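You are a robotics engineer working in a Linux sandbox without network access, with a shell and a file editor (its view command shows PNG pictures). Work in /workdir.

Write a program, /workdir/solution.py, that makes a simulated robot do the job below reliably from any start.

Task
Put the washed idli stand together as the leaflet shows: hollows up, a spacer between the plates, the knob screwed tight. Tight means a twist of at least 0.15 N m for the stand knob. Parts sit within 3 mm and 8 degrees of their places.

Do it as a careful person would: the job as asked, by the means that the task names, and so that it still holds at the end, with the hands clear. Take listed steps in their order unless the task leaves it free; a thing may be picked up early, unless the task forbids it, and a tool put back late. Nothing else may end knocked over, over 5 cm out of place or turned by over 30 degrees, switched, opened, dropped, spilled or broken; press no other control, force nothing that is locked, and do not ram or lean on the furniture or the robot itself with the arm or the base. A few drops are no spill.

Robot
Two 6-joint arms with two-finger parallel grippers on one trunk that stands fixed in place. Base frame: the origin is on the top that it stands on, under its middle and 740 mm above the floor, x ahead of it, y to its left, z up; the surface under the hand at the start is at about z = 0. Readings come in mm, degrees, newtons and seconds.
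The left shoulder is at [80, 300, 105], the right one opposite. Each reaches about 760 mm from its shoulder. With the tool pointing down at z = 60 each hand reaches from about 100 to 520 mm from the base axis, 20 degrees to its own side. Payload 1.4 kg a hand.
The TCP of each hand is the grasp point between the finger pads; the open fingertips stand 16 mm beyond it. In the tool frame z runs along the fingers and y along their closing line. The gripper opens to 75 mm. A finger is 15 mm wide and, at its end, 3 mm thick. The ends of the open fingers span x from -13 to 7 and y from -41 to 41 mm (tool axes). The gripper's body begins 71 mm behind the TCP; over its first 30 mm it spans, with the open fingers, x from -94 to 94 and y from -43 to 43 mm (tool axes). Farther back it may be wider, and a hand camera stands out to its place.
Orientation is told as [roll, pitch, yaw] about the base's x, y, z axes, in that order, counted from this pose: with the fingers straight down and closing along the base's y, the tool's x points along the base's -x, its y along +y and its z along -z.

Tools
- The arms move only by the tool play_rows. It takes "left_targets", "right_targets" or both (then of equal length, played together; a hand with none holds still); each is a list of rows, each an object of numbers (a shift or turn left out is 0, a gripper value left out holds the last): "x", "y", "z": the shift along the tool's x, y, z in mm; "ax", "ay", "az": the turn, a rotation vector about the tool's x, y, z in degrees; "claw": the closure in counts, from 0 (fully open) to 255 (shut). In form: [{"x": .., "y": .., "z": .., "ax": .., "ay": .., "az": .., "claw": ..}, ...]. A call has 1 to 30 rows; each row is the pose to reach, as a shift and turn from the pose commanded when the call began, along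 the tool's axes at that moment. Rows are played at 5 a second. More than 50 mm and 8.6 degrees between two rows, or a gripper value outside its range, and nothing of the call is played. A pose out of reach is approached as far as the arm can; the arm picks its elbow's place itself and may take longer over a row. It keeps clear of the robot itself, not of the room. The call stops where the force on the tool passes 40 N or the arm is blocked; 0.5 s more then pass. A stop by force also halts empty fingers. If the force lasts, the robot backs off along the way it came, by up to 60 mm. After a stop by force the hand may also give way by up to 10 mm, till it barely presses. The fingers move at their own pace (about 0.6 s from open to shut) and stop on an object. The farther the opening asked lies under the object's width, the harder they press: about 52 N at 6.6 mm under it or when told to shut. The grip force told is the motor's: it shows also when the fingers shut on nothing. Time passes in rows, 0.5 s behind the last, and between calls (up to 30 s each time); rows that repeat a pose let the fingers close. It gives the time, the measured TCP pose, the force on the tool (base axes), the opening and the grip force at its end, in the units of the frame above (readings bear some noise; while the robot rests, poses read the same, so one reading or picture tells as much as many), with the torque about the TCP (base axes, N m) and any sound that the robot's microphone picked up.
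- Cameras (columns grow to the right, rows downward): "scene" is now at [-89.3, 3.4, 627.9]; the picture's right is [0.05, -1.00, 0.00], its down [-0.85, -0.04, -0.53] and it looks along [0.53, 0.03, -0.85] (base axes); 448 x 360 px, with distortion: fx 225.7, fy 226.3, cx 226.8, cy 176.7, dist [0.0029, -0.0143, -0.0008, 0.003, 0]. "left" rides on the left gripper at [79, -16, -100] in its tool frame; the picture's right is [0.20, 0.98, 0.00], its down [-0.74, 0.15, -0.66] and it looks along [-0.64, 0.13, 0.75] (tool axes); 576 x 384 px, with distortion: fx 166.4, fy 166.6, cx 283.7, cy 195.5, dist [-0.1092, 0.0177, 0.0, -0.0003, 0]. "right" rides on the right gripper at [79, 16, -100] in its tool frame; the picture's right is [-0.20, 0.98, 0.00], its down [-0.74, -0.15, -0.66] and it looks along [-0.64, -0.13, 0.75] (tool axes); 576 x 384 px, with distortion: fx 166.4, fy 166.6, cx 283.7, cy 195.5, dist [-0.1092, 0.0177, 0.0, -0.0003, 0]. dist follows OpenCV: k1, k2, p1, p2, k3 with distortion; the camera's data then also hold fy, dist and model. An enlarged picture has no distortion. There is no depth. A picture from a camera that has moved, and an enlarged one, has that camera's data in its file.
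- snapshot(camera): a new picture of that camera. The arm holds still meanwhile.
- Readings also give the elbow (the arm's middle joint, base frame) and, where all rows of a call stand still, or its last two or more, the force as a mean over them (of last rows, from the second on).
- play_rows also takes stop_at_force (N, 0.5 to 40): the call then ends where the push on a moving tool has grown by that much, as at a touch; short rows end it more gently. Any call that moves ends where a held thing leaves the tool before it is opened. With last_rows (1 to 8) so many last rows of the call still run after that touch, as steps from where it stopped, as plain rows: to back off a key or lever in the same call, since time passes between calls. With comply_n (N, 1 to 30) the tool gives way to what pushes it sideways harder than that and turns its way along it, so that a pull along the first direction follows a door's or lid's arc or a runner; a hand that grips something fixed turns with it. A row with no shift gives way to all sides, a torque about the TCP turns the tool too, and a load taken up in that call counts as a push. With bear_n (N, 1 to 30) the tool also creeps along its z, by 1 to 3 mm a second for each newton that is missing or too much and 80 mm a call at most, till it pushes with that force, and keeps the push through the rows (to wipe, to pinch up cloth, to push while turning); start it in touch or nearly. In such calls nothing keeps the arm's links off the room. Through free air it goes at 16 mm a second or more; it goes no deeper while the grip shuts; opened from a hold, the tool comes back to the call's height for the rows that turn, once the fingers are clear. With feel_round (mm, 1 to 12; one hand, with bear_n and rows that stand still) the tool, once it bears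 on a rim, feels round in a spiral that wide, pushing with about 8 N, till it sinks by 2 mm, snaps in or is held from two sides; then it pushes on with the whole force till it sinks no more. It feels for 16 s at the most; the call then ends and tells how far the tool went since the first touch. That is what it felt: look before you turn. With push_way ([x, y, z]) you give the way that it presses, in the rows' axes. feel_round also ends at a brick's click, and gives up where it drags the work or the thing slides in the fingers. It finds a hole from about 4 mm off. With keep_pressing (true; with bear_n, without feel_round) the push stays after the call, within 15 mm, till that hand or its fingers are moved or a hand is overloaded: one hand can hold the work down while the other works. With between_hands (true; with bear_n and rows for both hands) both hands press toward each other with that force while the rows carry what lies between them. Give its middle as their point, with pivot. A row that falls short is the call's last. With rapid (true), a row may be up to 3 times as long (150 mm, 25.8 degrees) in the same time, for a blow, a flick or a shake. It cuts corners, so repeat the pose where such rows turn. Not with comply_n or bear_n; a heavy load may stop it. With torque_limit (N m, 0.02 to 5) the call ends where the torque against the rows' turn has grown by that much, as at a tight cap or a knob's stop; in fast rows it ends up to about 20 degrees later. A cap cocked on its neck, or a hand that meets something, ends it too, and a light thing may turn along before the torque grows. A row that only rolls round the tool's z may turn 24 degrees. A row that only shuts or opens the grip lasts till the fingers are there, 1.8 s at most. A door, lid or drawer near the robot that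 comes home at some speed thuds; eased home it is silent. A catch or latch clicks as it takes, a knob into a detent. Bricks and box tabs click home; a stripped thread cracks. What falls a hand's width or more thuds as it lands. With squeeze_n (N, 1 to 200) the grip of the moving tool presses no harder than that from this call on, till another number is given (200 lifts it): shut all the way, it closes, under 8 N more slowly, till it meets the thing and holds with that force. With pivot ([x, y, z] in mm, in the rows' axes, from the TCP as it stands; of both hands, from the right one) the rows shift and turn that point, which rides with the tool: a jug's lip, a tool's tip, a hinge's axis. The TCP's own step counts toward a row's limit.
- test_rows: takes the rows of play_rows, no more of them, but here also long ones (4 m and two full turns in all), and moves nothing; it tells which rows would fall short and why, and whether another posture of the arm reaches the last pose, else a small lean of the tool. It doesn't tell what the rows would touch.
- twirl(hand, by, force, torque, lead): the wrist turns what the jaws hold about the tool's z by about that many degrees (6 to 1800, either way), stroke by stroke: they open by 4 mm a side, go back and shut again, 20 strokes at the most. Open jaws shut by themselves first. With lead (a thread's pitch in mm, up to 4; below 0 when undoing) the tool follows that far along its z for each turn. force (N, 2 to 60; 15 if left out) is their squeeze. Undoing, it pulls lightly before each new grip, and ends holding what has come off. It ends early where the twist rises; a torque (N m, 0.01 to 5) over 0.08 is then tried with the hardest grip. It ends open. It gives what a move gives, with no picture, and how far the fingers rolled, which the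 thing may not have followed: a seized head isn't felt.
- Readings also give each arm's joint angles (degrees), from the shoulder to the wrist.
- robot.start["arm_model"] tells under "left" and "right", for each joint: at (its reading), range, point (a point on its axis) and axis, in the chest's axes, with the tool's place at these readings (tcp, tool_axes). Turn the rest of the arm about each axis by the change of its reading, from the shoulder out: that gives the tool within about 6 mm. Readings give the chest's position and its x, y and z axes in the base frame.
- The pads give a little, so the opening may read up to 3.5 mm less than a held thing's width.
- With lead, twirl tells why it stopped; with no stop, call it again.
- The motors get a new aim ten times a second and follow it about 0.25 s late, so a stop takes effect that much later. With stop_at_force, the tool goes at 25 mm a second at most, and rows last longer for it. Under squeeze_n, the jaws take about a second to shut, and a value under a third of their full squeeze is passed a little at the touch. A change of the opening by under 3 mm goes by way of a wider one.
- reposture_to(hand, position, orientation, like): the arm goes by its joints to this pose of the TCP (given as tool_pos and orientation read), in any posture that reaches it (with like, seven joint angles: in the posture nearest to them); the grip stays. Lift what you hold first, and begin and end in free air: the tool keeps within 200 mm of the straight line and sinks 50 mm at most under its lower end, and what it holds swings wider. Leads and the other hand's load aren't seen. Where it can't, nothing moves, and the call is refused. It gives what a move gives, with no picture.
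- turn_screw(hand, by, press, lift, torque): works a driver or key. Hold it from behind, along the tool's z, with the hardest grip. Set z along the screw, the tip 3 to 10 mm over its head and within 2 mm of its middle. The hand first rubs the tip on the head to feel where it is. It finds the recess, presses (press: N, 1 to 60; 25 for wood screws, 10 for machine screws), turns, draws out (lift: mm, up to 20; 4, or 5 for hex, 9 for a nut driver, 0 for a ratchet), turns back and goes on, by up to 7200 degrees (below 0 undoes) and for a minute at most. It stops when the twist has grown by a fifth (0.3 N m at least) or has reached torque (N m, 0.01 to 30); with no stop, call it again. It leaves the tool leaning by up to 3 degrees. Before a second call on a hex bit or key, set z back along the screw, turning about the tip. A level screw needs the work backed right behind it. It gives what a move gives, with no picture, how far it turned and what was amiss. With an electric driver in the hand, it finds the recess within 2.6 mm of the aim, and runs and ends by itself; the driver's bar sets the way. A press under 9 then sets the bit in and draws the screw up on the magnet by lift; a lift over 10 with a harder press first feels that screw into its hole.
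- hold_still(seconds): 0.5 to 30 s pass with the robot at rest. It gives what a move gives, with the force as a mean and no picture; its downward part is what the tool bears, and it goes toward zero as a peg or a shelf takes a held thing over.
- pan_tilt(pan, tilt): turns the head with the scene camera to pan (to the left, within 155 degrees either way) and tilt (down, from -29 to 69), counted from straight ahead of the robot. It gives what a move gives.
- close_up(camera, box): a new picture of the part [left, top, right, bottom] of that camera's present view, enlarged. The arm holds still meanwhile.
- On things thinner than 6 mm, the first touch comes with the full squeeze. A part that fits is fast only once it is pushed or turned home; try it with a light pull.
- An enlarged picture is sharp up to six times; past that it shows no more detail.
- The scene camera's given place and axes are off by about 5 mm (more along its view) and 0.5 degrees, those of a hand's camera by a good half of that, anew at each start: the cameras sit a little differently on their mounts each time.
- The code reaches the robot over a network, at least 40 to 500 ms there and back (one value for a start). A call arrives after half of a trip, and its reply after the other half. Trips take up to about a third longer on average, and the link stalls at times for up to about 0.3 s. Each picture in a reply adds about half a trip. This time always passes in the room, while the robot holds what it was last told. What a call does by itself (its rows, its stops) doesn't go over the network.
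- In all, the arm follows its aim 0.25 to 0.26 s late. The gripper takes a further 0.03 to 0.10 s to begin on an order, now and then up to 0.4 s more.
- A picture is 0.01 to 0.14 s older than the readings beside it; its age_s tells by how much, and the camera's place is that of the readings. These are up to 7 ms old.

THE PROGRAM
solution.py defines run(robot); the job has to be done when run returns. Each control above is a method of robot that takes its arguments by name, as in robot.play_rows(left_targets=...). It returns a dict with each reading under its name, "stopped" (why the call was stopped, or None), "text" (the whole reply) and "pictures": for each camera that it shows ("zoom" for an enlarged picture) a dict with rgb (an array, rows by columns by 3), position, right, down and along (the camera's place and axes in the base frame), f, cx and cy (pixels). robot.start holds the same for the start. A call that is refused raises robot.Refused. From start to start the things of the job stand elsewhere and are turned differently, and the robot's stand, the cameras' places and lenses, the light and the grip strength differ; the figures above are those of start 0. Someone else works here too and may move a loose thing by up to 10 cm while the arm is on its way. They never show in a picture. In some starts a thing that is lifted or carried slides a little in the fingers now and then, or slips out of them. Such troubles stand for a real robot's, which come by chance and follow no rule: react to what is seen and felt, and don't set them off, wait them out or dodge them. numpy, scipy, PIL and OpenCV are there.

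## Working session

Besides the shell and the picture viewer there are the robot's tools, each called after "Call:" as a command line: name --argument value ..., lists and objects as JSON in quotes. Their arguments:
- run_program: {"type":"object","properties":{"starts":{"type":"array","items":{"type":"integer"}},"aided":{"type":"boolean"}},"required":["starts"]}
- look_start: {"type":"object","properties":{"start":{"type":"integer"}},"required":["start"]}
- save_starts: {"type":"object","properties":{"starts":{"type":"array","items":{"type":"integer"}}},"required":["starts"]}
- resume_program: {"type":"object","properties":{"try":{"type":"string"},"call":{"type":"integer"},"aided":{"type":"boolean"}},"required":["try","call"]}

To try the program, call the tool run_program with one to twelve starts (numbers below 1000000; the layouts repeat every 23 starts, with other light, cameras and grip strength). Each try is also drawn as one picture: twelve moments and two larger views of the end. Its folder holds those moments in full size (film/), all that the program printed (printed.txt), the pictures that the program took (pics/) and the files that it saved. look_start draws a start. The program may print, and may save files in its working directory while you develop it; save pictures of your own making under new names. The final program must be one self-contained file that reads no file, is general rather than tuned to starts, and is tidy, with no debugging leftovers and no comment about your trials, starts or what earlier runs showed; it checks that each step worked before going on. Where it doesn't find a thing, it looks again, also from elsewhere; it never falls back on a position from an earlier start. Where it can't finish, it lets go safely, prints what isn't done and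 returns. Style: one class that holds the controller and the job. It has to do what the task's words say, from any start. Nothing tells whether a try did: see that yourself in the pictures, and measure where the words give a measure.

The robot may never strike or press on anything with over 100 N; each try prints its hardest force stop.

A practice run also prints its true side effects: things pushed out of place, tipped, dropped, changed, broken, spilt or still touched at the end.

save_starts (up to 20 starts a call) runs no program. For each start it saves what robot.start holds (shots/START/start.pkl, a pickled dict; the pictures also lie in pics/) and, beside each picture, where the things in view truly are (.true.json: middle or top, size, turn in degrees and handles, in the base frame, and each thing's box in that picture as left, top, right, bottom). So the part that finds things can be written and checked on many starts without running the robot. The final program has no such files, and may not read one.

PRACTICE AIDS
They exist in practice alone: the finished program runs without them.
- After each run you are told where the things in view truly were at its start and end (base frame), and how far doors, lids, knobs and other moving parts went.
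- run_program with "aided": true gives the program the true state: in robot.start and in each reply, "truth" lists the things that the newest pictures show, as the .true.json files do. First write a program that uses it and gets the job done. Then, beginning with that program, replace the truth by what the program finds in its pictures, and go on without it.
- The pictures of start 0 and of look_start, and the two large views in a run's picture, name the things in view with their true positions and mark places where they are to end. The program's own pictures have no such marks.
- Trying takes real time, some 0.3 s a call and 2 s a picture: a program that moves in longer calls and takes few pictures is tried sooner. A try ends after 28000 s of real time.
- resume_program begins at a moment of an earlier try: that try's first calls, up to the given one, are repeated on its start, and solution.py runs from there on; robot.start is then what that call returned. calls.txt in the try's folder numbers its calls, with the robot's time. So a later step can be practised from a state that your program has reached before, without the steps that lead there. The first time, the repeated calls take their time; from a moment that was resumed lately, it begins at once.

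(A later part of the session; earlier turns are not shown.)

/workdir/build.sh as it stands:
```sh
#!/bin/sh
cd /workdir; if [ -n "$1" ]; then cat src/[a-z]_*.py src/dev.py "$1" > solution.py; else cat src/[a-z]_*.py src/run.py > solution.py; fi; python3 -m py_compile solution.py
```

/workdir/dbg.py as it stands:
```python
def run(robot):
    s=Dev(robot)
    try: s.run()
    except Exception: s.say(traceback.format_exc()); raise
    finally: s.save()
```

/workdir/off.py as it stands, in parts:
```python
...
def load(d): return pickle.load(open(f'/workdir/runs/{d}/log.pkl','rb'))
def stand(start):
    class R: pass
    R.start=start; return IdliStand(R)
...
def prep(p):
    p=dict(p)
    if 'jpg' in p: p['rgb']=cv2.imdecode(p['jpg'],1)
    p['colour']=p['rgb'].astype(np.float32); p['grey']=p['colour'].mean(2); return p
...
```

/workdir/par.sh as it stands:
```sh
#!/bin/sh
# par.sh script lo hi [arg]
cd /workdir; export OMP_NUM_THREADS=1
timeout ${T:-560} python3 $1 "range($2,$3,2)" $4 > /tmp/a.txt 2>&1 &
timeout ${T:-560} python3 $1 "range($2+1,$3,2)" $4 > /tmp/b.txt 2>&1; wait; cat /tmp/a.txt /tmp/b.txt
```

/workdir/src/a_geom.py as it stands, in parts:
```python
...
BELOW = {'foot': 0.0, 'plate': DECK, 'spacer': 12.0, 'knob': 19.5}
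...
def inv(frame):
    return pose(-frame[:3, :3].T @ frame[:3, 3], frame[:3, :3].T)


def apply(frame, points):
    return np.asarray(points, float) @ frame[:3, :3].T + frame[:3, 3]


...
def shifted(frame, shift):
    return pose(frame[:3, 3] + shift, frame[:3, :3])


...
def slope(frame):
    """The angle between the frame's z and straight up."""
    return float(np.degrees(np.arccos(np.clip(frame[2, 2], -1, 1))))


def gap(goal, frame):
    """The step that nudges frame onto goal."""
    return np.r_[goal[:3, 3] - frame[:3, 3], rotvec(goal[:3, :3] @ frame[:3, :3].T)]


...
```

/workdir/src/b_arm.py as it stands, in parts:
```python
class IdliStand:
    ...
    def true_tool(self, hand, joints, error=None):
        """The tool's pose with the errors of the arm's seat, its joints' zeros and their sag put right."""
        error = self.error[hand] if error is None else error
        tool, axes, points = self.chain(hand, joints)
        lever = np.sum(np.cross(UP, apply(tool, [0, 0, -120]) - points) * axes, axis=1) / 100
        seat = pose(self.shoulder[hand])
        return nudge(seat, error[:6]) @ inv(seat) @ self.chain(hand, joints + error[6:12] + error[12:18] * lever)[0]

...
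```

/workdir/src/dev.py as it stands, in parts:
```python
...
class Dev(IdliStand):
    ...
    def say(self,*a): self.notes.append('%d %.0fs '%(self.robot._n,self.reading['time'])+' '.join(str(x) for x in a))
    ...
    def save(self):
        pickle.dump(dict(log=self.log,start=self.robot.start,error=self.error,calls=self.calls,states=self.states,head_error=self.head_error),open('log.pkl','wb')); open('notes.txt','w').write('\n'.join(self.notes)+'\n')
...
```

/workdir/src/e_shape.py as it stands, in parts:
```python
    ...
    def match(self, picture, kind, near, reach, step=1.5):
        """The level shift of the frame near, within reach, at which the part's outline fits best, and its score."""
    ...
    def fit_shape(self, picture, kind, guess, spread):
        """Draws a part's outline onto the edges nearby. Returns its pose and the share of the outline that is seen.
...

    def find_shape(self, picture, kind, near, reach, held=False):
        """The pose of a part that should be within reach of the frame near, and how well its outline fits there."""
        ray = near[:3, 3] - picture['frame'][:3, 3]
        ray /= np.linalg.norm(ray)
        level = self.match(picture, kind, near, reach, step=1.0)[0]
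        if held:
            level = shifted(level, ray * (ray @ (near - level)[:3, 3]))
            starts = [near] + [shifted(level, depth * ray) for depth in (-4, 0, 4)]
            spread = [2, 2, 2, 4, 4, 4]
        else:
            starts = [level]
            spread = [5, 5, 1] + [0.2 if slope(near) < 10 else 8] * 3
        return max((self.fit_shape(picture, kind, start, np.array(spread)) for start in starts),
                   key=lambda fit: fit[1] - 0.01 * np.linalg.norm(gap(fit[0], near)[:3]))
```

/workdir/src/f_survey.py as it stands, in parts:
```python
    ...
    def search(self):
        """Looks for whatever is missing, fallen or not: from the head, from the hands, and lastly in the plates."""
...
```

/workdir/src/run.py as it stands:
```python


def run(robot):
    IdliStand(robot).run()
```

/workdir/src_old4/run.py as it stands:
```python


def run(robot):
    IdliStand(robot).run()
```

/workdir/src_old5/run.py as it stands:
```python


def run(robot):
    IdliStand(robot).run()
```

View /workdir/v/m.png

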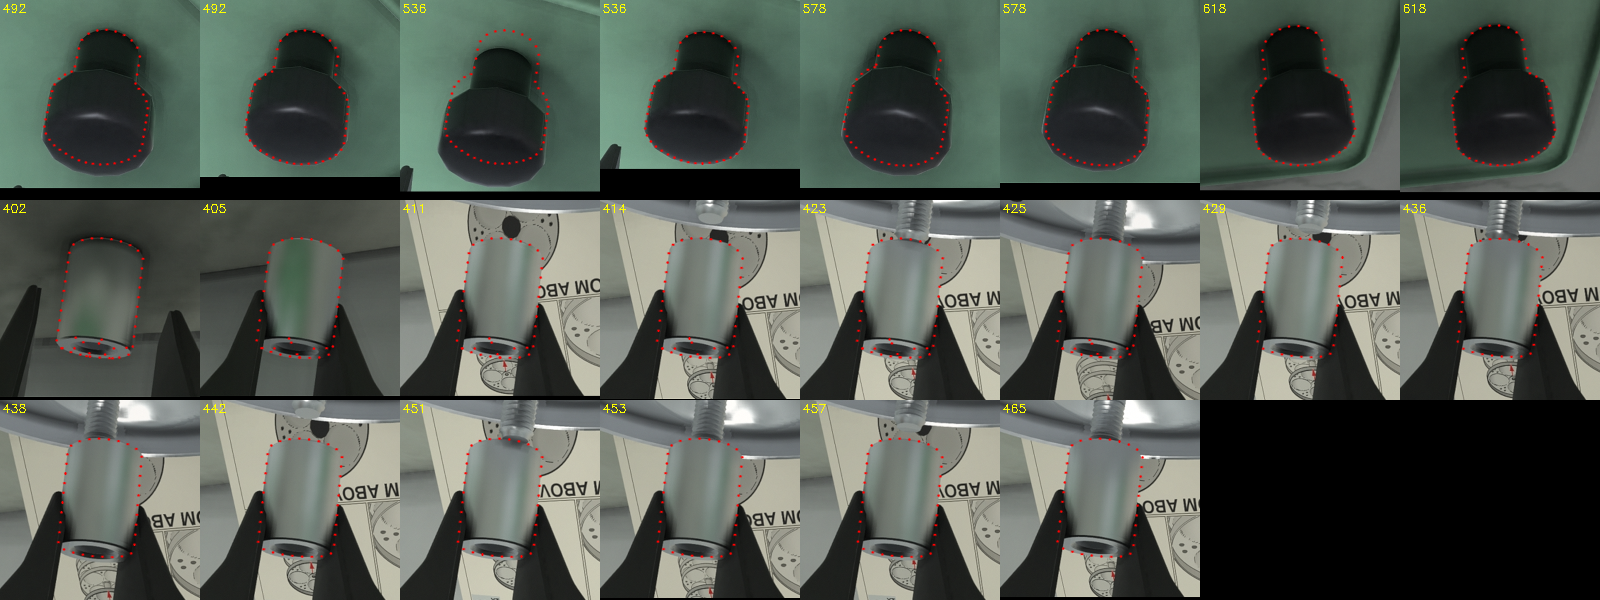

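```bash
cd /workdir && cat src/dev.py && cat runs/039_start207/printed.txt && head -5 runs/039_start207/calls.txt && tail -2 runs/039_start207/calls.txt; ./par.sh dry.py 0 0 >/dev/null; ./build.sh dbg.py && echo built
```

```text
import pickle, traceback
np.set_printoptions(precision=1,suppress=True,linewidth=170)
class Dev(IdliStand):
    log=[]; calls=[]; notes=[]; tag=''; truth=None; states={}
    def say(self,*a): self.notes.append('%d %.0fs '%(self.robot._n,self.reading['time'])+' '.join(str(x) for x in a))
    def enlarge(self,name,box):
        p=super().enlarge(name,box)
        q={k:v for k,v in p.items() if k not in('colour','grey','rgb')}; q['jpg']=cv2.imencode('.jpg',p['rgb'],[cv2.IMWRITE_JPEG_QUALITY,93])[1]
        self.log.append(dict(tag=self.tag,cam=name,n=self.robot._n,pic=q,truth=self.truth,tool={h:self.tool(h) for h in HANDS},held=dict(self.held),foot=self.foot,stack=list(self.stack)))
        return p
    def call(self,control,**k):
        r=super().call(control,**k); self.truth=r.get('truth',self.truth)
        self.calls.append((self.robot._n,control,{a:b for a,b in k.items() if 'targets' not in a},{a:b for a,b in r.items() if a not in('pictures','truth','text')}))
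        if control=='test_rows': return r
        if 'out of reach' in r['text']: self.say('  FAR',control)
        if r['stopped']: self.say('  STOP',control,r['stopped'])
        snd=[l for l in r['text'].split('\n') if 'sound' in l or 'heard' in l or 'microphone' in l]
        if snd: self.say('  SND',snd)
        return r
    def see(self,kind,camera,near,held=False,surer=0.):
        self.tag=kind+(':held' if held else ''); self.q=None; r=super().see(kind,camera,near,held,surer); self.log[-1].update(near=near,seen=r); self.tag=''
        self.say('    see',kind,camera,'held' if held else '',near[:3,3],'->',None if r is None else gap(r,near),'' if self.q is None else 'q%.2f'%self.q); return r
    def find_shape(self,*a,**k):
        r=super().find_shape(*a,**k); self.q=r[1]; return r
    def follow_stand(self,h):
        r=super().follow_stand(h); self.notes.pop()
        self.say('    knob slack %.1f turned %.1f'%(self.slack,r),self.foot,'F',self.reading[h+'_ft_force'],'T',self.reading[h+'_torque'],'op',self.reading[h+'_opening']); return r
    def save(self):
        pickle.dump(dict(log=self.log,start=self.robot.start,error=self.error,calls=self.calls,states=self.states,head_error=self.head_error),open('log.pkl','wb')); open('notes.txt','w').write('\n'.join(self.notes)+'\n')
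def brief(x):
    if isinstance(x,np.ndarray) and x.shape==(4,4): return '%s/%.0f'%(x[:3,3],slope(x))
    if isinstance(x,(tuple,list)): return '('+' '.join(brief(y) for y in x)+')'
    return '%.2f'%x if isinstance(x,float) else str(x)
def traced(name):
    def f(self,*a,**k):
        self.say(name,*map(brief,a))
        if name in('add','screw'): self.states[self.robot._n]={k:pickle.loads(pickle.dumps(getattr(self,k))) for k in('loose','foot','stack','bounds','head_error','error','home','calibrated')}
        try: r=getattr(IdliStand,name)(self,*a,**k)
        except Mishap as e:
            if not hasattr(e,'said'): e.said=1; self.say('!!',name,e)
            raise
        if name in('survey','search'): self.say('  =',self.foot,{k:brief(v) for k,v in self.loose.items()},[brief(b[0]) for b in self.bounds])
        elif r is not None: self.say('  =',name,brief(r))
        return r
    setattr(Dev,name,f)
for name in 'survey search inspect calibrate add pick approach thread lower set_down shift plate_seated spacer_seated knob_slack run_down let_go screw tighten plan_strokes peer carry_stand make_room plan_room plan_relay plan_righting'.split(): traced(name)
Trying again: the knob is no longer where it was.
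Trying again: the knob is no longer where it was.
Trying again: the knob is no longer where it was.
The idli stand is put together and its knob is tight.
1 0.1 s test_rows
2 4.1 s play_rows
3 4.2 s test_rows
4 8.3 s play_rows
5 8.4 s close_up
801 957.9 s close_up
802 958.0 s close_up
built
```

Call:
resume_program --try "039_start207" --call 1

```text
start 207: the program crashed; ended at 0 s after 0 calls; force stops 0; side effects: none; picture: runs/042_start207/film.png
truly, at the start (base frame, mm): idli stand foot middle [442.0, 57.0, 65.0], turned 14.0 degrees; idli plate middle [267.0, 335.0, 16.0], turned -95.0 degrees; spacer sleeve middle [200.0, 470.0, 16.0], turned 94.0 degrees; idli plate middle [227.0, -221.0, 16.0], turned -62.0 degrees; spacer sleeve middle [330.0, -467.0, 12.0], turned -88.0 degrees; idli plate middle [435.0, 431.0, 16.0], turned -55.0 degrees; spacer sleeve middle [291.0, 447.0, 16.0], turned 28.0 degrees; idli plate middle [401.0, -306.0, 16.0], turned -22.0 degrees; stand knob middle [382.0, -145.0, 24.0], turned 138.0 degrees; light green tray middle [314.0, -264.0, 6.0], turned -82.0 degrees; green tray middle [351.0, 383.0, 6.0], turned -95.0 degrees; leaflet middle [646.0, 55.0, 133.0], turned -89.0 degrees
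truly, at the end (base frame, mm): idli stand foot middle [442.0, 57.0, 65.0], turned 14.0 degrees; idli plate middle [267.0, 335.0, 16.0], turned -95.0 degrees; spacer sleeve middle [200.0, 470.0, 16.0], turned 94.0 degrees; idli plate middle [227.0, -221.0, 16.0], turned -62.0 degrees; spacer sleeve middle [330.0, -467.0, 12.0], turned -88.0 degrees; idli plate middle [435.0, 431.0, 16.0], turned -55.0 degrees; spacer sleeve middle [291.0, 447.0, 16.0], turned 28.0 degrees; idli plate middle [401.0, -306.0, 16.0], turned -22.0 degrees; stand knob middle [382.0, -145.0, 24.0], turned 138.0 degrees; light green tray middle [314.0, -264.0, 6.0], turned -82.0 degrees; green tray middle [351.0, 383.0, 6.0], turned -95.0 degrees; leaflet middle [646.0, 55.0, 133.0], turned -89.0 degrees
Traceback (most recent call last):
  File "solution.py", line 1880, in run
    s=Dev(robot)
  File "solution.py", line 212, in __init__
    self.mount = {hand: inv(self.told_tool(hand)) @ camera_frame(self.lens[hand]) for hand in HANDS}
                                                                 ~~~~~~~~~^^^^^^
KeyError: 'left'
```

```bash
cd /workdir && cp final_039.py solution.py && ls runs | tail -2 && d=$(ls -d runs/042*) && grep -n "knob\|!!\|calibrate" $d/notes.txt | cut -c1-200 | head -50
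```

```text
041_start203
042_start207grep: runs/042_start207/notes.txt: No such file or directory
```

```bash
cd /workdir && ./build.sh dbg.py && echo built
```

```text
built
```

Call:
resume_program --try "039_start207" --call 0

```text
refused: call: 1 to 802 in that try
```

```bash
cd /workdir && cp final_039.py solution.py && d=$(ls -d runs/* | tail -1) && echo $d && grep -n "knob\|!!\|calibrate" $d/notes.txt | cut -c1-200 | head -40
```

```text
runs/042_start207grep: runs/042_start207/notes.txt: No such file or directory
```

Call:
save_starts --starts '[207,203]'

```text
shots/207: start.pkl, pics/000_scene.true.json, pics/000_right.true.json, pics/000_left.true.json
shots/203: start.pkl, pics/000_scene.true.json, pics/000_right.true.json, pics/000_left.true.json
```

```bash
cd /workdir && cat > mkres3.py <<'E'
"""mkres3.py START -> exp_res.py: debug run that begins at call 1 of a try on that start"""
import sys,pickle,zlib,base64,numpy as np
st=pickle.load(open(f'shots/{sys.argv[1]}/start.pkl','rb')); st=dict(st); st.pop('truth',None)
st['pictures']={k:dict(v,rgb=np.zeros_like(v['rgb'])) for k,v in st['pictures'].items()}
blob=base64.b64encode(zlib.compress(pickle.dumps(st))).decode()
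open('exp_res.py','w').write(f'''import base64,zlib,pickle
def run(robot):
    robot.start=pickle.loads(zlib.decompress(base64.b64decode("{blob}")))
    s=Dev(robot)
    try: s.run()
    except Exception: s.say(traceback.format_exc()); raise
    finally: s.save()
''')
E
python3 mkres3.py 207 && ./build.sh exp_res.py && echo built
```

```text
built
```

Call:
resume_program --try "039_start207" --call 1

```text
start 207: the program ran to its end; ended at 745 s after 674 calls; force stops 0; side effects: none; picture: runs/044_start207/film.png
truly, at the start (base frame, mm): idli stand foot middle [442.0, 57.0, 65.0], turned 14.0 degrees; idli plate middle [267.0, 335.0, 16.0], turned -95.0 degrees; spacer sleeve middle [200.0, 470.0, 16.0], turned 94.0 degrees; idli plate middle [227.0, -221.0, 16.0], turned -62.0 degrees; spacer sleeve middle [330.0, -467.0, 12.0], turned -88.0 degrees; idli plate middle [435.0, 431.0, 16.0], turned -55.0 degrees; spacer sleeve middle [291.0, 447.0, 16.0], turned 28.0 degrees; idli plate middle [401.0, -306.0, 16.0], turned -22.0 degrees; stand knob middle [382.0, -145.0, 24.0], turned 138.0 degrees; light green tray middle [314.0, -264.0, 6.0], turned -82.0 degrees; green tray middle [351.0, 383.0, 6.0], turned -95.0 degrees; leaflet middle [646.0, 55.0, 133.0], turned -89.0 degrees
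truly, at the end (base frame, mm): idli stand foot middle [439.0, 63.0, 65.0], turned 0.0 degrees; idli plate middle [440.0, 63.0, 31.0], turned -145.0 degrees; idli plate middle [440.0, 63.0, 58.0], turned -10.0 degrees; idli plate middle [440.0, 63.0, 112.0], turned -101.0 degrees; spacer sleeve middle [440.0, 62.0, 45.0], turned -52.0 degrees; idli plate middle [440.0, 63.0, 85.0], turned 35.0 degrees; stand knob middle [439.0, 63.0, 133.0], turned 99.0 degrees
The idli stand is put together and its knob is tight.
```

```bash
cd /workdir && cp final_039.py solution.py && d=$(ls -d runs/* | tail -1) && echo $d && grep -n "knob\|!!\|calibrate" $d/notes.txt | cut -c1-200 | head -40
```

```text
runs/044_start207
3:31 8s     see knob scene  [ 381.1 -143.3   23.5] -> [ 0.7 -1.1 -0.1 -0.  -0.   0. ] q0.92
7:34 8s   = [440.3  58.7   0.1] {'plate': '([431.5 432.6  17.8]/0 [ 226.6 -220.4   17.5]/0 [263.6 335.6  17.5]/0 [ 400.9 -304.9   18.2]/0)', 'spacer': '([196.3 469.8  16. ]/0 [287.  447.8  16. ]/0 [ 3
8:34 8s calibrate left
9:72 59s   = calibrate True
10:78 64s calibrate right
11:111 95s   = calibrate True
13:117 100s   = [440.3  58.7   0.1] {'plate': '([431.5 432.6  17.8]/0 [ 226.6 -220.4   17.5]/0 [263.6 335.6  17.5]/0 [ 400.9 -304.9   18.2]/0)', 'spacer': '([196.3 469.8  16. ]/0 [287.  447.8  16. ]/0
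139:443 411s add knob
141:448 411s pick left knob [ 381.7 -144.4   23.4]/0 [-2.1  2.5 17.5]/150
142:452 420s     see knob left  [ 381.7 -144.4   23.4] -> [ 1.8 -5.3  0.4 -0.  -0.  -0. ] q0.69
143:458 425s     see knob left  [ 383.5 -149.7   23.8] -> [ 2.  -1.3  0.1  0.   0.   0. ] q0.50
144:461 429s     see knob left held [ 385.8 -152.2   64.2] -> [-3.   2.5  3.  -0.7 -0.5  0. ] q0.55
145:461 429s approach left knob
148:466 433s thread left knob [441.   59.4 140.7]/0
149:467 433s     see knob left held [440.3  58.6 161.1] -> [-0.4  0.  -0.1 -0.8  0.4  0. ] q0.53
151:470 434s     see knob left held [440.7  59.4 156.7] -> [-0.   0.   0.3  0.1 -0.  -0. ] q0.57
152:479 442s     see knob left held [443.   57.2 143.7] -> [-0.1  0.   0.2 -0.3  0.2  0. ] q0.58
153:479 442s lower left knob [443.1  58.4 142.7]/0
154:486 450s knob_slack
156:488 450s     see knob scene  [440.7  59.6 137.1] -> [ 4.7 -0.1 -0.   0.  -0.  -0. ] q0.97
157:488 450s   = knob_slack 7.95
159:488 450s knob_slack
161:490 450s     see knob scene  [441.   59.7 136.9] -> [ 4.6 -0.2 -0.   0.  -0.   0. ] q0.97
162:490 450s   = knob_slack 7.86
165:503 458s     knob slack 7.6 turned 0.1 [442.2  57.2   0.9] F [-0.1, 0.2, 0.9] T [0.0, 0.03, 0.03] op 46.5
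167:507 463s     knob slack 7.6 turned 0.1 [442.6  57.7   1.4] F [-2.2, 3.2, -1.1] T [-0.02, -0.05, -0.01] op 46.5
168:512 471s     knob slack 7.6 turned 0.1 [443.1  58.5   1.1] F [-4.1, 0.9, -0.1] T [-0.02, -0.07, 0.02] op 32.7
169:515 477s     knob slack 7.2 turned 0.1 [442.   57.3   1.4] F [-4.0, 3.9, -3.0] T [0.0, -0.06, -0.04] op 46.5
170:521 487s     knob slack 7.2 turned 0.0 [442.8  58.1   0.8] F [-3.8, 2.2, 0.3] T [0.03, 0.03, 0.04] op 32.7
171:524 493s     knob slack 6.7 turned 0.1 [442.1  57.1   1.3] F [-3.5, 4.0, -2.9] T [-0.03, -0.04, 0.01] op 46.8
172:530 502s     knob slack 6.7 turned 0.1 [442.7  58.3   1.1] F [-4.5, 1.0, 1.0] T [-0.04, -0.05, 0.02] op 32.9
173:533 508s     knob slack 6.3 turned 0.1 [442.   57.6   1.1] F [-3.9, 2.7, -1.8] T [-0.03, -0.04, 0.02] op 46.7
174:537 516s     knob slack 6.3 turned 0.0 [442.9  58.4   1.6] F [-0.3, -1.0, -2.9] T [-0.03, -0.08, 0.07] op 32.6
175:540 522s     knob slack 5.9 turned 0.1 [442.   57.5   1.3] F [-2.9, 1.4, -1.3] T [-0.05, -0.01, -0.03] op 46.5
176:546 531s     knob slack 5.9 turned 1.2 [442.8  59.1   2.1] F [0.1, 0.0, -1.8] T [-0.06, -0.18, 0.01] op 32.7
177:549 536s     knob slack 5.5 turned 0.1 [441.7  58.5   1.3] F [-3.0, 2.5, -2.0] T [-0.01, -0.02, -0.05] op 46.8
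178:553 544s     knob slack 5.5 turned 0.1 [442.6  59.4   1.4] F [-3.9, 1.5, -2.9] T [-0.01, -0.24, 0.02] op 32.4
179:556 549s     knob slack 5.0 turned 0.0 [441.9  58.8   1.5] F [-2.4, 1.7, -1.7] T [-0.06, 0.01, -0.03] op 46.8
180:560 557s     knob slack 5.0 turned 0.1 [442.6  59.6   1. ] F [-6.9, 1.8, 0.0] T [-0.02, -0.29, 0.07] op 32.6
181:563 563s     knob slack 4.6 turned 0.2 [441.5  58.3   1.8] F [3.7, -2.9, 1.5] T [0.0, 0.05, -0.02] op 46.7
```

```bash
cd /workdir && cat off.py && cat > t46.py <<'E'
from off import *
import glob,re
rows=[];th=[]
for f in sorted(glob.glob('runs/0[234]*/notes.txt')):
    run=f.split('/')[1]
    if int(run[:3])<26: continue
    L=open(f).read().split('\n')
    for i,l in enumerate(L):
        m=re.search(r' pick (left|right) (\w+) \[([^\]]*)\]/(\d+)',l)
        if m and int(m[4])<10:
            p=np.array(m[3].split(),float); sh=np.array([80,300 if m[1]=='left' else -300])
            n=next((x for x in L[i+1:i+4] if ' see ' in x),'')
            g=re.search(r'-> \[([^\]]*)\]',n); q=re.search(r'q(-?[\d.]+)',n)
            rows.append((run,m[2],np.linalg.norm(p[:2]-sh),(p[1]-sh[1])*np.sign(sh[1]),np.abs(np.array(g[1].split(),float)[:3]).max() if g else np.nan,float(q[1]) if q else np.nan))
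for lo,hi in ((0,200),(200,300),(300,380),(380,440),(440,490),(490,700)):
    for k in ('plate','spacer','knob'):
        r=np.array([x[2:] for x in rows if lo<=x[2]<hi and x[1]==k])
        if len(r): print(lo,hi,k,len(r),'none',int(np.isnan(r[:,2]).sum()),'offset p50/p90/max',np.nanpercentile(r[:,2],[50,90,100]).round(1),'q p10',np.nanpercentile(r[:,3],10).round(2) if k!='plate' else '')
E
python3 t46.py 2>&1 | grep -v Warn
```

```text
import sys,pickle,glob,json,time,numpy as np
exec(''.join(open(f).read() for f in sorted(glob.glob('/workdir/src/[a-z]_*.py'))))
np.set_printoptions(precision=2,suppress=True,linewidth=190)
def load(d): return pickle.load(open(f'/workdir/runs/{d}/log.pkl','rb'))
def stand(start):
    class R: pass
    R.start=start; return IdliStand(R)
def shot(n):
    st=pickle.load(open(f'/workdir/shots/{n}/start.pkl','rb')); T={}
    for f in glob.glob(f'/workdir/shots/{n}/pics/*.true.json'):
        for t in json.load(open(f))['things']: T[tuple(t['centre'])]=t
    return st,list(T.values())
def prep(p):
    p=dict(p)
    if 'jpg' in p: p['rgb']=cv2.imdecode(p['jpg'],1)
    p['colour']=p['rgb'].astype(np.float32); p['grey']=p['colour'].mean(2); return p
def montage(ims,cols,sc=1.,labels=None,out='v/m.png'):
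    w,h=int(576*sc),int(384*sc); M=np.zeros((h*((len(ims)+cols-1)//cols),w*cols,3),np.uint8)
    for i,im in enumerate(ims):
        k=min(w/im.shape[1],h/im.shape[0]); im=cv2.resize(np.ascontiguousarray(im),None,fx=k,fy=k,interpolation=cv2.INTER_AREA if k<1 else cv2.INTER_CUBIC)[:h,:w].copy()
        if labels: cv2.putText(im,str(labels[i]),(2,12),0,0.4,(255,255,0),1)
        M[h*(i//cols):h*(i//cols)+im.shape[0],w*(i%cols):w*(i%cols)+im.shape[1]]=im
    cv2.imwrite(out,M[...,::-1])
0 200 plate 52 none 0 offset p50/p90/max [0.4 0.9 1.4] q p10 
0 200 spacer 44 none 1 offset p50/p90/max [0.9 1.4 2.3] q p10 0.73
200 300 plate 21 none 0 offset p50/p90/max [0.5 0.6 1. ] q p10 
200 300 spacer 53 none 3 offset p50/p90/max [0.9 1.6 2.4] q p10 0.62
200 300 knob 2 none 1 offset p50/p90/max [2.9 2.9 2.9] q p10 0.34
300 380 plate 90 none 0 offset p50/p90/max [ 0.9  1.5 23.8] q p10 
300 380 spacer 24 none 0 offset p50/p90/max [1.  2.5 2.8] q p10 0.71
300 380 knob 21 none 0 offset p50/p90/max [1.1 1.9 2.4] q p10 0.76
380 440 plate 14 none 1 offset p50/p90/max [1.1 1.7 1.9] q p10 
380 440 spacer 18 none 2 offset p50/p90/max [1.5 3.4 3.6] q p10 0.36
380 440 knob 11 none 0 offset p50/p90/max [1.5 1.9 2.5] q p10 0.68
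440 490 plate 13 none 0 offset p50/p90/max [ 0.8  1.6 25.2] q p10 
440 490 spacer 23 none 0 offset p50/p90/max [0.7 2.3 2.7] q p10 0.63
440 490 knob 12 none 10 offset p50/p90/max [4.2 5.5 5.8] q p10 0.16
490 700 plate 34 none 1 offset p50/p90/max [1.5 3.9 5.6] q p10 
490 700 spacer 10 none 0 offset p50/p90/max [1.9 2.8 4.1] q p10 0.74
490 700 knob 6 none 0 offset p50/p90/max [3.4 5.8 5.8] q p10 0.7
```

```bash
cd /workdir && cat > t47.py <<'E'
import glob,re,numpy as np
np.set_printoptions(precision=1,suppress=True,linewidth=170)
out=[]
for f in sorted(glob.glob('runs/0[234]*/notes.txt')):
    run=f.split('/')[1]
    if int(run[:3])<26: continue
    L=open(f).read().split('\n'); cur=None
    for l in L:
        m=re.search(r' pick (left|right) (\w+) \[[^\]]*\]/(\d+) \[[^\]]*\]/(\d+)',l)
        if m: cur=dict(run=run,kind=m[2],tilt=180-int(m[4]),steps=[],n=0,th=False,bad='')
        if cur is None: continue
        if ' thread ' in l and '!!' not in l: cur['th']=True; out.append(cur)
        if '!!' in l and not cur['bad']: cur['bad']=l.split('!!')[1]
        g=re.search(r'see \w+ \w+ held .*-> \[([^\]]*)\]',l)
        if g: cur['steps'].append(np.array(g[1].split(),float)); cur['n']+=cur['th']
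        if ' add ' in l or ' screw' in l: cur=None
for k in ('plate','spacer','knob'):
    for t in (14,22,30,38):
        r=[c for c in out if c['kind']==k and abs(c['tilt']-t)<3]
        if not r: continue
        d=np.array([np.linalg.norm(np.sum(c['steps'][1:],axis=0)[3:]) for c in r]); n=np.array([c['n'] for c in r])
        print(k,t,len(r),'drift deg p50/90/max',np.percentile(d,[50,90,100]),'extra tries',int((n>4).sum()),'bad',[(c['run'],c['bad'][:45]) for c in r if c['bad']])
for c in out:
    if c['n']>4 and c['kind']!='plate': print(c['run'],c['kind'],c['tilt'],c['n'],np.sum(c['steps'][1:],axis=0),c['bad'])
E
python3 t47.py
```

```text
Traceback (most recent call last):
  File "/workdir/t47.py", line 21, in <module>
    d=np.array([np.linalg.norm(np.sum(c['steps'][1:],axis=0)[3:]) for c in r]); n=np.array([c['n'] for c in r])
                               ~~~~~~~~~~~~~~~~~~~~~~~~~~~~~^^^^
IndexError: invalid index to scalar variable.
```

```bash
cd /workdir && sed -i "s/r=\[c for c in out if c\['kind'\]==k and abs(c\['tilt'\]-t)<3\]/r=[c for c in out if c['kind']==k and abs(c['tilt']-t)<3 and len(c['steps'])>1]/" t47.py && python3 t47.py; cat >> t46.py <<'E'
for x in rows:
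    if np.isnan(x[4]) or x[4]>5: print(x[0],x[1],'dist %.0f side %.0f off %.1f q %.2f'%x[2:])
E
python3 t46.py 2>&1 | grep dist
```

```text
plate 14 98 drift deg p50/90/max [ 0.5  3.2 31.4] extra tries 3 bad [('033_start60', ' lower the plate does not get down to its pla'), ('035_start99', ' thread the plate cannot be made out in the f'), ('038_start57', ' add the plate is not in its place'), ('038_start57', ' add the plate is not in its place'), ('038_start57', ' add the plate is not in its place'), ('038_start57', ' add the plate is not in its place')]
plate 22 62 drift deg p50/90/max [0.5 1.9 7.8] extra tries 1 bad []
plate 30 26 drift deg p50/90/max [0.5 3.3 6.9] extra tries 1 bad []
plate 38 10 drift deg p50/90/max [0.4 0.6 0.6] extra tries 0 bad []
spacer 22 111 drift deg p50/90/max [0.9 1.3 1.8] extra tries 1 bad [('033_start58', ' thread the spacer cannot be made out in the ')]
spacer 30 22 drift deg p50/90/max [0.4 1.1 1.4] extra tries 1 bad []
spacer 38 15 drift deg p50/90/max [1.5 2.9 3.4] extra tries 4 bad []
knob 22 25 drift deg p50/90/max [1.4 1.7 2.5] extra tries 0 bad []
knob 30 8 drift deg p50/90/max [1.2 1.7 1.7] extra tries 1 bad []
knob 38 1 drift deg p50/90/max [1.5 1.5 1.5] extra tries 0 bad []
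028_start51 spacer 22 12 [-1.4  2.   1.2 -0.1 -1.4  0.3] 
028_start88 spacer 38 6 [ 1.4 -0.9 -0.8  0.2  2.6  0. ] 
028_start89 spacer 30 6 [-1.2 -0.3 -0.   0.3  0.   0. ] 
028_start89 knob 30 6 [-1.1 -0.5 -0.   0.8  1.   0.2] 
028_start90 spacer 38 6 [-1.8  0.8  0.6  0.   3.4  0. ] 
029_start50 spacer 38 6 [ 1.1  1.  -0.6  0.7  1.6  0.1] 
029_start90 spacer 38 6 [-1.   0.7  0.1  1.7  2.5  0. ] 
026_start78 spacer dist 392 side -49 off nan q 0.04
026_start81 spacer dist 206 side 156 off nan q 0.03
026_start93 spacer dist 165 side 94 off nan q 0.28
028_start52 plate dist 526 side -502 off nan q nan
028_start86 plate dist 334 side 122 off 23.8 q nan
028_start88 plate dist 395 side 127 off nan q nan
028_start92 knob dist 532 side -440 off 5.8 q 0.74
029_start87 spacer dist 433 side -216 off nan q 0.08
029_start92 spacer dist 208 side 174 off nan q 0.21
029_start92 knob dist 532 side -440 off 5.8 q 0.71
029_start92 knob dist 447 side -132 off nan q 0.20
029_start92 knob dist 447 side -132 off nan q 0.17
029_start92 knob dist 447 side -132 off nan q 0.27
029_start92 knob dist 447 side -132 off nan q 0.16
029_start92 knob dist 447 side -132 off nan q 0.12
029_start92 knob dist 447 side -132 off nan q 0.24
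029_start92 knob dist 447 side -132 off nan q 0.22
030_start92 knob dist 447 side -132 off nan q 0.24
031_start92 knob dist 447 side -132 off nan q 0.20
032_start92 knob dist 447 side -132 off nan q 0.16
032_start92 knob dist 485 side -460 off 5.8 q 0.78
033_start61 knob dist 201 side -0 off nan q 0.34
035_start103 plate dist 479 side -434 off 25.2 q nan
035_start94 spacer dist 251 side 227 off nan q 0.09
035_start99 plate dist 585 side -556 off 5.6 q nan
035_start99 plate dist 585 side -556 off 5.1 q nan
044_start207 knob dist 537 side -444 off 5.3 q 0.69
```

```bash
cd /workdir && cat ed.py && cat > p1.py <<'E'
from ed import *
import glob
f=[x for x in glob.glob('src/[a-z]_*.py') if 'def find_shape' in open(x).read()][0]
s=open(f).read()
a=s.index('    def find_shape('); b=s.index('key=lambda fit: fit[1] - 0.01',a); b=s.index('\n',b)
s=s[:a]+'''    def find_shape(self, picture, kind, near, reach, held=False):
        """The pose of a part that should be within reach of the frame near, and how well its outline fits there."""
        ray = near[:3, 3] - picture['frame'][:3, 3]
        ray /= np.linalg.norm(ray)
        level = self.match(picture, kind, near, reach, step=1.0)[0]
        if held:  # A part seldom turns in the fingers, so a turned pose has to fit clearly better.
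            level = shifted(level, ray * (ray @ (near - level)[:3, 3]))
            starts = [near] + [shifted(level, depth * ray) for depth in (-4, 0, 4)]
            spreads = [[2, 2, 2] + [turn] * 3 for turn in (0.5, 4)]
        else:
            starts = [level]
            spreads = [[5, 5, 1] + [0.2 if slope(near) < 10 else 8] * 3]
        return max((self.fit_shape(picture, kind, start, np.array(spread)) for start in starts for spread in spreads),
                   key=lambda fit: fit[1] - np.linalg.norm(gap(fit[0], near).reshape(2, 3), axis=1) @ [0.01, 0.03])'''+s[b:]
open(f,'w').write(s)
E
cp -r src src_old6 && python3 p1.py && cat > t48.py <<'E'
from off import *
runs=sorted(d.split('/')[1] for d in glob.glob('runs/0[23]*/log.pkl') if 26<=int(d.split('/')[1][:3])<=35)
res=[]
for i in eval(sys.argv[1]):
    if i>=len(runs): break
    run=runs[i]; L=load(run); s=stand(L['start']); seq=[]; seqs=[]
    for e in L['log']:
        if e['tag'] in('spacer:held','knob:held') and e.get('seen') is not None:
            rel=inv(e['pic']['frame'])@e['near']
            if seq and np.abs(gap(rel,inv(seq[-1]['pic']['frame'])@seq[-1]['seen'])).max()<0.3: seq.append(e)
            else: seq=[e]; seqs.append(seq)
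    for seq in seqs:
        if len(seq)<4: continue
        kind=seq[0]['tag'].split(':')[0]; r0=rel=inv(seq[0]['pic']['frame'])@seq[0]['near']; N=[];O=[];Q=[]
        h=seq[0]['cam']; tilt=180-slope(seq[0]['tool'][h])
        for e in seq[:6]:
            p=prep(e['pic']); g,q=s.find_shape(p,kind,p['frame']@rel,10,held=True); rel=inv(p['frame'])@g
            m=apply(g,[0,0,-BELOW[kind]]); mo=apply(e['seen'],[0,0,-BELOW[kind]]); m0=apply(p['frame']@r0,[0,0,-BELOW[kind]])
            ax=lambda f:np.degrees(np.arccos(np.clip(f[:3,2]@(p['frame']@r0)[:3,2],-1,1)))
            N.append([*(m-m0),ax(g)]); O.append([*(mo-m0),ax(e['seen'])]); Q.append(q)
        res.append((run,kind,tilt,np.array(N),np.array(O),Q))
    pickle.dump(res,open('/tmp/t48_%d.pkl'%eval(sys.argv[1])[0],'wb'))
print(len(res))
E
T=540 ./par.sh t48.py 0 60
```

```text
"""edit helpers: sub(file, old, new, ...) and cut(file, start, end, new); failures are reported, not raised"""
def sub(p,*pairs):
    p='/workdir/src/'+p; s=open(p).read()
    for a,b in zip(pairs[::2],pairs[1::2]):
        if s.count(a)!=1: print('!!SUB',p,s.count(a),repr(a[:70])); continue
        s=s.replace(a,b)
    open(p,'w').write(s)
def cut(p,start,end,new):
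    p='/workdir/src/'+p; s=open(p).read()
    try: i=s.index(start); j=s.index(end,i) if end else len(s)
    except ValueError: print('!!CUT',p,start,end); open('/workdir/failed_cut.txt','a').write(new); return
    open(p,'w').write(s[:i]+new+s[j:])
1
4
```

```bash
cd /workdir && cat > t49.py <<'E'
import pickle,numpy as np
np.set_printoptions(precision=2,suppress=True,linewidth=170)
R=sum((pickle.load(open(f'/tmp/t48_{i}.pkl','rb')) for i in (0,1)),[])
for k in ('spacer','knob'):
    for t in (22,30,38):
        r=[x for x in R if x[1]==k and abs(x[2]-t)<4]
        if not r: continue
        for name,j in (('new',3),('old',4)):
            print(k,t,len(r),name,'axis vs pick',np.percentile([x[j][3,3] for x in r],[50,90,100]),'mouth xy vs pick',np.percentile([np.linalg.norm(x[j][2,:2]) for x in r],[50,90,100]),'mouth xy vs first',np.percentile([np.linalg.norm(x[j][2,:2]-x[j][0,:2]) for x in r],[50,90,100]), 'qmin %.2f'%min(min(x[5]) for x in r) if j==3 else '')
for x in R:
    if np.linalg.norm(x[3][2,:2]-x[4][2,:2])>0.9: print(x[0],x[1],round(x[2]),'new',x[3][2],'old',x[4][2],len(x[3]))
E
python3 t49.py
```

```text
spacer 22 4 new axis vs pick [0.11 0.45 0.6 ] mouth xy vs pick [0.96 1.1  1.15] mouth xy vs first [0.7  0.81 0.84] qmin 0.72
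spacer 22 4 old axis vs pick [1.44 1.78 1.81] mouth xy vs pick [1.05 1.14 1.16] mouth xy vs first [0.8  0.84 0.85] 
spacer 30 1 new axis vs pick [0.05 0.05 0.05] mouth xy vs pick [0.78 0.78 0.78] mouth xy vs first [0.44 0.44 0.44] qmin 0.69
spacer 30 1 old axis vs pick [0.69 0.69 0.69] mouth xy vs pick [2.03 2.03 2.03] mouth xy vs first [1.84 1.84 1.84] 
035_start103 spacer 29 new [-0.74  0.26  0.31  0.04] old [-1.43  1.44  1.    0.55] 4
```

```bash
cd /workdir && ls runs/*/log.pkl | wc -l; ls runs/*/log.pkl | cut -d/ -f2 | tr '\n' ' '; df -h . | tail -1; python3 - <<'E'
from off import *
L=load('044_start207'); prev=None
for e in L['log']:
    if e['tag'] in('spacer:held','knob:held'):
        if prev is not None: print(e['n'],e['tag'],gap(inv(e['tool'][e['cam']])@e['near'],inv(prev['tool'][e['cam']])@prev['seen']),gap(inv(e['pic']['frame'])@e['near'],inv(prev['pic']['frame'])@prev['seen']))
        prev=e
E
```

```text
139
005_start0 006_start0 006_start1 006_start2 007_start21 008_start1 009_start1 010_start1 010_start2 010_start3 010_start5 011_start5 012_start5 013_start5 014_start5 015_start23 015_start24 015_start25 015_start26 015_start27 015_start28 015_start29 015_start30 015_start31 015_start32 015_start33 015_start34 016_start35 016_start36 016_start37 016_start38 016_start39 016_start40 016_start41 016_start42 016_start43 016_start44 016_start45 017_start23 017_start24 017_start25 017_start26 017_start27 017_start28 017_start29 017_start30 017_start31 017_start32 017_start33 017_start34 018_start46 018_start47 018_start48 018_start54 020_start55 020_start56 020_start57 020_start58 020_start59 020_start60 020_start61 020_start62 020_start63 020_start64 020_start65 020_start66 024_start55 024_start57 024_start64 024_start66 024_start68 024_start69 024_start70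 024_start71 024_start72 024_start73 024_start74 024_start77 025_start66 026_start67 026_start75 026_start76 026_start78 026_start79 026_start80 026_start81 026_start82 026_start83 026_start84 026_start85 026_start93 027_start67 028_start49 028_start50 028_start51 028_start52 028_start53 028_start86 028_start87 028_start88 028_start89 028_start90 028_start91 028_start92 029_start49 029_start50 029_start51 029_start53 029_start87 029_start89 029_start90 029_start92 030_start92 031_start92 032_start92 033_start55 033_start56 033_start57 033_start58 033_start59 033_start60 033_start61 033_start62 033_start63 033_start64 035_start100 035_start101 035_start102 035_start103 035_start94 035_start95 035_start96 035_start97 035_start98 035_start99 036_start95 037_start101 038_start57 044_start207 /dev/vda        252G  9.7G   72G  12% /
185 spacer:held [ 0.  0. -0.  0.  0.  0.] [-0.17 -0.03  0.19 -0.03  0.03 -0.  ]
189 spacer:held [ 0.  0. -0.  0.  0.  0.] [ 1.22  0.22  0.23  0.02  0.11 -0.08]
198 spacer:held [-0.  0. -0.  0.  0.  0.] [-1.15 -0.48 -0.51  0.06 -0.26  0.04]
273 spacer:held [-1.15 -1.29  0.95  5.02 -7.39  9.02] [ -0.95   0.43   1.92  -6.32 -10.65   2.62]
278 spacer:held [-0. -0. -0.  0.  0.  0.] [ 0.29  1.37 -0.33 -0.23  0.08 -0.06]
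282 spacer:held [-0. -0. -0.  0.  0.  0.] [-0.24 -1.26  0.51  0.2  -0.09  0.11]
291 spacer:held [-0.  0. -0.  0.  0.  0.] [-0.45 -0.27 -0.17  0.01  0.03 -0.06]
374 spacer:held [-378.14 -351.65  -13.29 -109.79  -44.49  -34.88] [  2.03   0.98  -5.58  15.2   91.77 -41.94]
379 spacer:held [0. 0. 0. 0. 0. 0.] [-0.33 -0.37 -0.49  0.11 -0.06 -0.05]
383 spacer:held [-0.  0. -0.  0.  0.  0.] [ 0.38  0.75  0.19 -0.11  0.02  0.03]
392 spacer:held [ 0.  0. -0.  0.  0.  0.] [ 0.36 -0.3  -0.18  0.02 -0.02 -0.01]
461 knob:held [-346.14  245.45  -16.22   21.77  -70.78   10.69] [  0.06  -0.91   6.67 -10.49   3.8   11.94]
467 knob:held [-0. -0. -0.  0.  0.  0.] [-0.11  0.28 -0.46  0.   -0.1  -0.03]
470 knob:held [-0.  0. -0.  0.  0.  0.] [ 0.08 -0.22  0.15 -0.02  0.07  0.03]
479 knob:held [0. 0. 0. 0. 0. 0.] [-0.06 -0.17  0.17  0.03  0.04 -0.03]
```

```bash
cd /workdir && cat > t50.py <<'E'
from off import *
D={}
for run in ['044_start207','028_start88','028_start89','028_start90','028_start51','029_start50','026_start80','026_start81']:
    L=load(run); s=stand(L['start']); s.error=L['error']; calls={n:(c,k,r) for n,c,k,r in L['calls']}
    if run[:3]=='044': print([ (c,list(r)) for n,c,k,r in L['calls'] if c=='close_up'][0])
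    for e in L['log']:
        if e['cam']!='scene' and e['tag']:
            h=e['cam']; d=gap(s.true_tool(h,e['pic']['joints']),e['tool'][h])
            D.setdefault(e['tag'],[]).append(np.r_[np.linalg.norm(d[:2]),abs(d[2]),np.linalg.norm(d[3:])])
for k,v in D.items(): print(k,len(v),'p50',np.percentile(v,50,axis=0),'p90',np.percentile(v,90,axis=0),'max',np.max(v,axis=0))
L=load('044_start207'); s=stand(L['start']); s.error=L['error']
for e in L['log']:
    if e['cam']!='scene' and e['tag'] and 170<e['n']<300: h=e['cam']; print(e['n'],e['tag'],gap(s.true_tool(h,e['pic']['joints']),e['tool'][h]))
E
python3 t50.py
```

```text
('close_up', ['stopped', '4.23 times; it has an f, cx and cy of its own'])
plate 486 p50 [0.49 0.24 0.1 ] p90 [0.99 0.62 0.17] max [2.37 2.45 0.6 ]
foot 8 p50 [0.51 0.12 0.1 ] p90 [0.86 0.45 0.19] max [1.44 0.46 0.22]
spacer 51 p50 [0.53 0.21 0.1 ] p90 [0.86 0.67 0.17] max [1.51 1.03 0.4 ]
spacer:held 119 p50 [0.47 0.26 0.09] p90 [0.88 0.6  0.17] max [1.31 3.25 0.67]
knob 16 p50 [0.38 0.18 0.08] p90 [0.94 0.55 0.14] max [1.24 0.65 0.21]
knob:held 32 p50 [0.48 0.33 0.09] p90 [0.88 0.72 0.17] max [1.23 2.5  0.39]
172 spacer [ 0.09  0.64 -0.49  0.08  0.12  0.03]
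177 spacer [-0.02  0.45 -0.26  0.09  0.08 -0.03]
180 spacer:held [ 0.05  0.84 -0.33  0.07  0.05 -0.04]
184 plate [ 0.6   0.47 -0.15  0.08 -0.03 -0.06]
185 spacer:held [ 0.68  0.52 -0.26  0.07 -0.02 -0.07]
188 plate [ 0.31 -0.13 -0.    0.02 -0.06 -0.11]
189 spacer:held [ 0.07 -0.58 -0.26  0.1  -0.07 -0.2 ]
198 spacer:held [ 0.97  0.35 -0.11  0.14 -0.11  0.07]
217 plate [-0.62 -0.07 -0.88  0.12 -0.03 -0.12]
224 plate [ 0.32 -0.04 -0.35  0.02 -0.09 -0.01]
232 plate [ 0.76  1.22 -0.74  0.16  0.02  0.06]
263 spacer [-0.47  0.22 -0.42 -0.06  0.19  0.02]
270 spacer [ 0.2   0.62 -0.21  0.07  0.05 -0.01]
273 spacer:held [-0.    0.1  -0.21  0.06  0.11 -0.04]
277 plate [-0.29 -0.24 -1.24  0.15  0.13 -0.17]
278 spacer:held [-0.32 -0.23 -1.55  0.2   0.16 -0.15]
281 plate [-0.14  0.05 -0.25  0.1   0.   -0.01]
282 spacer:held [-0.12  0.05 -0.23  0.09 -0.   -0.01]
291 spacer:held [ 0.29  0.39 -0.1   0.12 -0.03 -0.06]
```

```bash
cd /workdir && sed -i "s|if seq and np.abs(gap(rel,inv(seq\[-1\]\['pic'\]\['frame'\])@seq\[-1\]\['seen'\])).max()<0.3|if seq and e['cam']==seq[-1]['cam'] and np.abs(gap(inv(e['tool'][e['cam']])@e['near'],inv(seq[-1]['tool'][e['cam']])@seq[-1]['seen'])).max()<0.05|" t48.py && T=560 ./par.sh t48.py 0 60 && python3 t49.py
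```

```text
85
89
spacer 22 106 new axis vs pick [0.11 0.7  1.82] mouth xy vs pick [1.01 2.54 4.25] mouth xy vs first [0.75 2.01 3.39] qmin 0.61
spacer 22 106 old axis vs pick [1.41 1.81 3.46] mouth xy vs pick [0.98 2.62 4.17] mouth xy vs first [0.83 2.31 3.39] 
spacer 30 21 new axis vs pick [0.12 0.78 0.99] mouth xy vs pick [0.78 2.18 3.48] mouth xy vs first [0.65 2.08 4.59] qmin 0.65
spacer 30 21 old axis vs pick [0.58 0.96 1.2 ] mouth xy vs pick [1.04 2.06 2.92] mouth xy vs first [1.01 2.84 4.33] 
spacer 38 14 new axis vs pick [0.28 1.22 1.55] mouth xy vs pick [1.42 2.7  3.27] mouth xy vs first [1.61 3.97 4.33] qmin 0.57
spacer 38 14 old axis vs pick [1.35 2.83 3.32] mouth xy vs pick [1.32 3.19 3.42] mouth xy vs first [1.84 3.71 4.29] 
knob 22 25 new axis vs pick [0.72 1.48 1.9 ] mouth xy vs pick [0.73 1.42 2.29] mouth xy vs first [0.63 1.24 1.93] qmin 0.42
knob 22 25 old axis vs pick [1.54 2.12 2.25] mouth xy vs pick [0.9  1.41 1.93] mouth xy vs first [0.65 1.22 1.66] 
knob 30 7 new axis vs pick [0.06 0.78 1.02] mouth xy vs pick [0.84 2.84 4.31] mouth xy vs first [0.51 1.87 2.46] qmin 0.52
knob 30 7 old axis vs pick [1.15 1.55 1.83] mouth xy vs pick [1.01 2.63 4.19] mouth xy vs first [0.58 1.26 1.4 ] 
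knob 38 1 new axis vs pick [1.07 1.07 1.07] mouth xy vs pick [1.19 1.19 1.19] mouth xy vs first [1.25 1.25 1.25] qmin 0.50
knob 38 1 old axis vs pick [1.89 1.89 1.89] mouth xy vs pick [1.47 1.47 1.47] mouth xy vs first [1.47 1.47 1.47] 
026_start85 spacer 21 new [ 0.   -1.09  2.    0.11] old [ 0.41 -0.2   1.65  1.31] 4
028_start88 spacer 37 new [0.93 1.33 0.04 0.57] old [-1.09  2.93  0.89  2.18] 6
028_start90 spacer 29 new [ 2.63  2.28 -1.99  0.02] old [ 0.08  1.61 -0.89  0.59] 4
029_start53 spacer 21 new [-2.75 -0.42  0.88  0.06] old [-1.47  0.3   0.03  0.81] 4
026_start75 spacer 30 new [-0.38  0.27  0.47  0.04] old [-1.66  1.21  1.41  0.77] 4
026_start78 spacer 21 new [-1.03 -0.49  0.28  0.07] old [-0.17 -0.89 -0.17  1.22] 4
026_start84 spacer 22 new [ 0.39 -0.44  0.29  0.02] old [ 1.63 -2.67 -1.05  1.46] 4
026_start93 spacer 22 new [-0.56 -0.37  0.52  0.06] old [-2.18 -1.83  1.97  0.88] 4
028_start51 spacer 21 new [-0.75  0.79  1.06  0.09] old [ 2.02 -2.76 -1.23  2.59] 6
028_start87 spacer 21 new [-0.94 -1.54  0.47  0.07] old [-1.81 -0.95  1.5   1.95] 4
028_start87 spacer 29 new [ 0.31  2.22 -0.1   0.29] old [-0.91  2.78  0.6   0.59] 4
029_start90 spacer 38 new [0.14 1.41 0.26 0.03] old [-1.94  2.82  0.96  2.72] 6
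033_start64 spacer 30 new [-0.28 -0.41 -0.24  0.05] old [-1.27 -1.44  0.53  0.19] 4
035_start103 spacer 29 new [-0.74  0.26  0.31  0.04] old [-1.43  1.44  1.    0.55] 4
```

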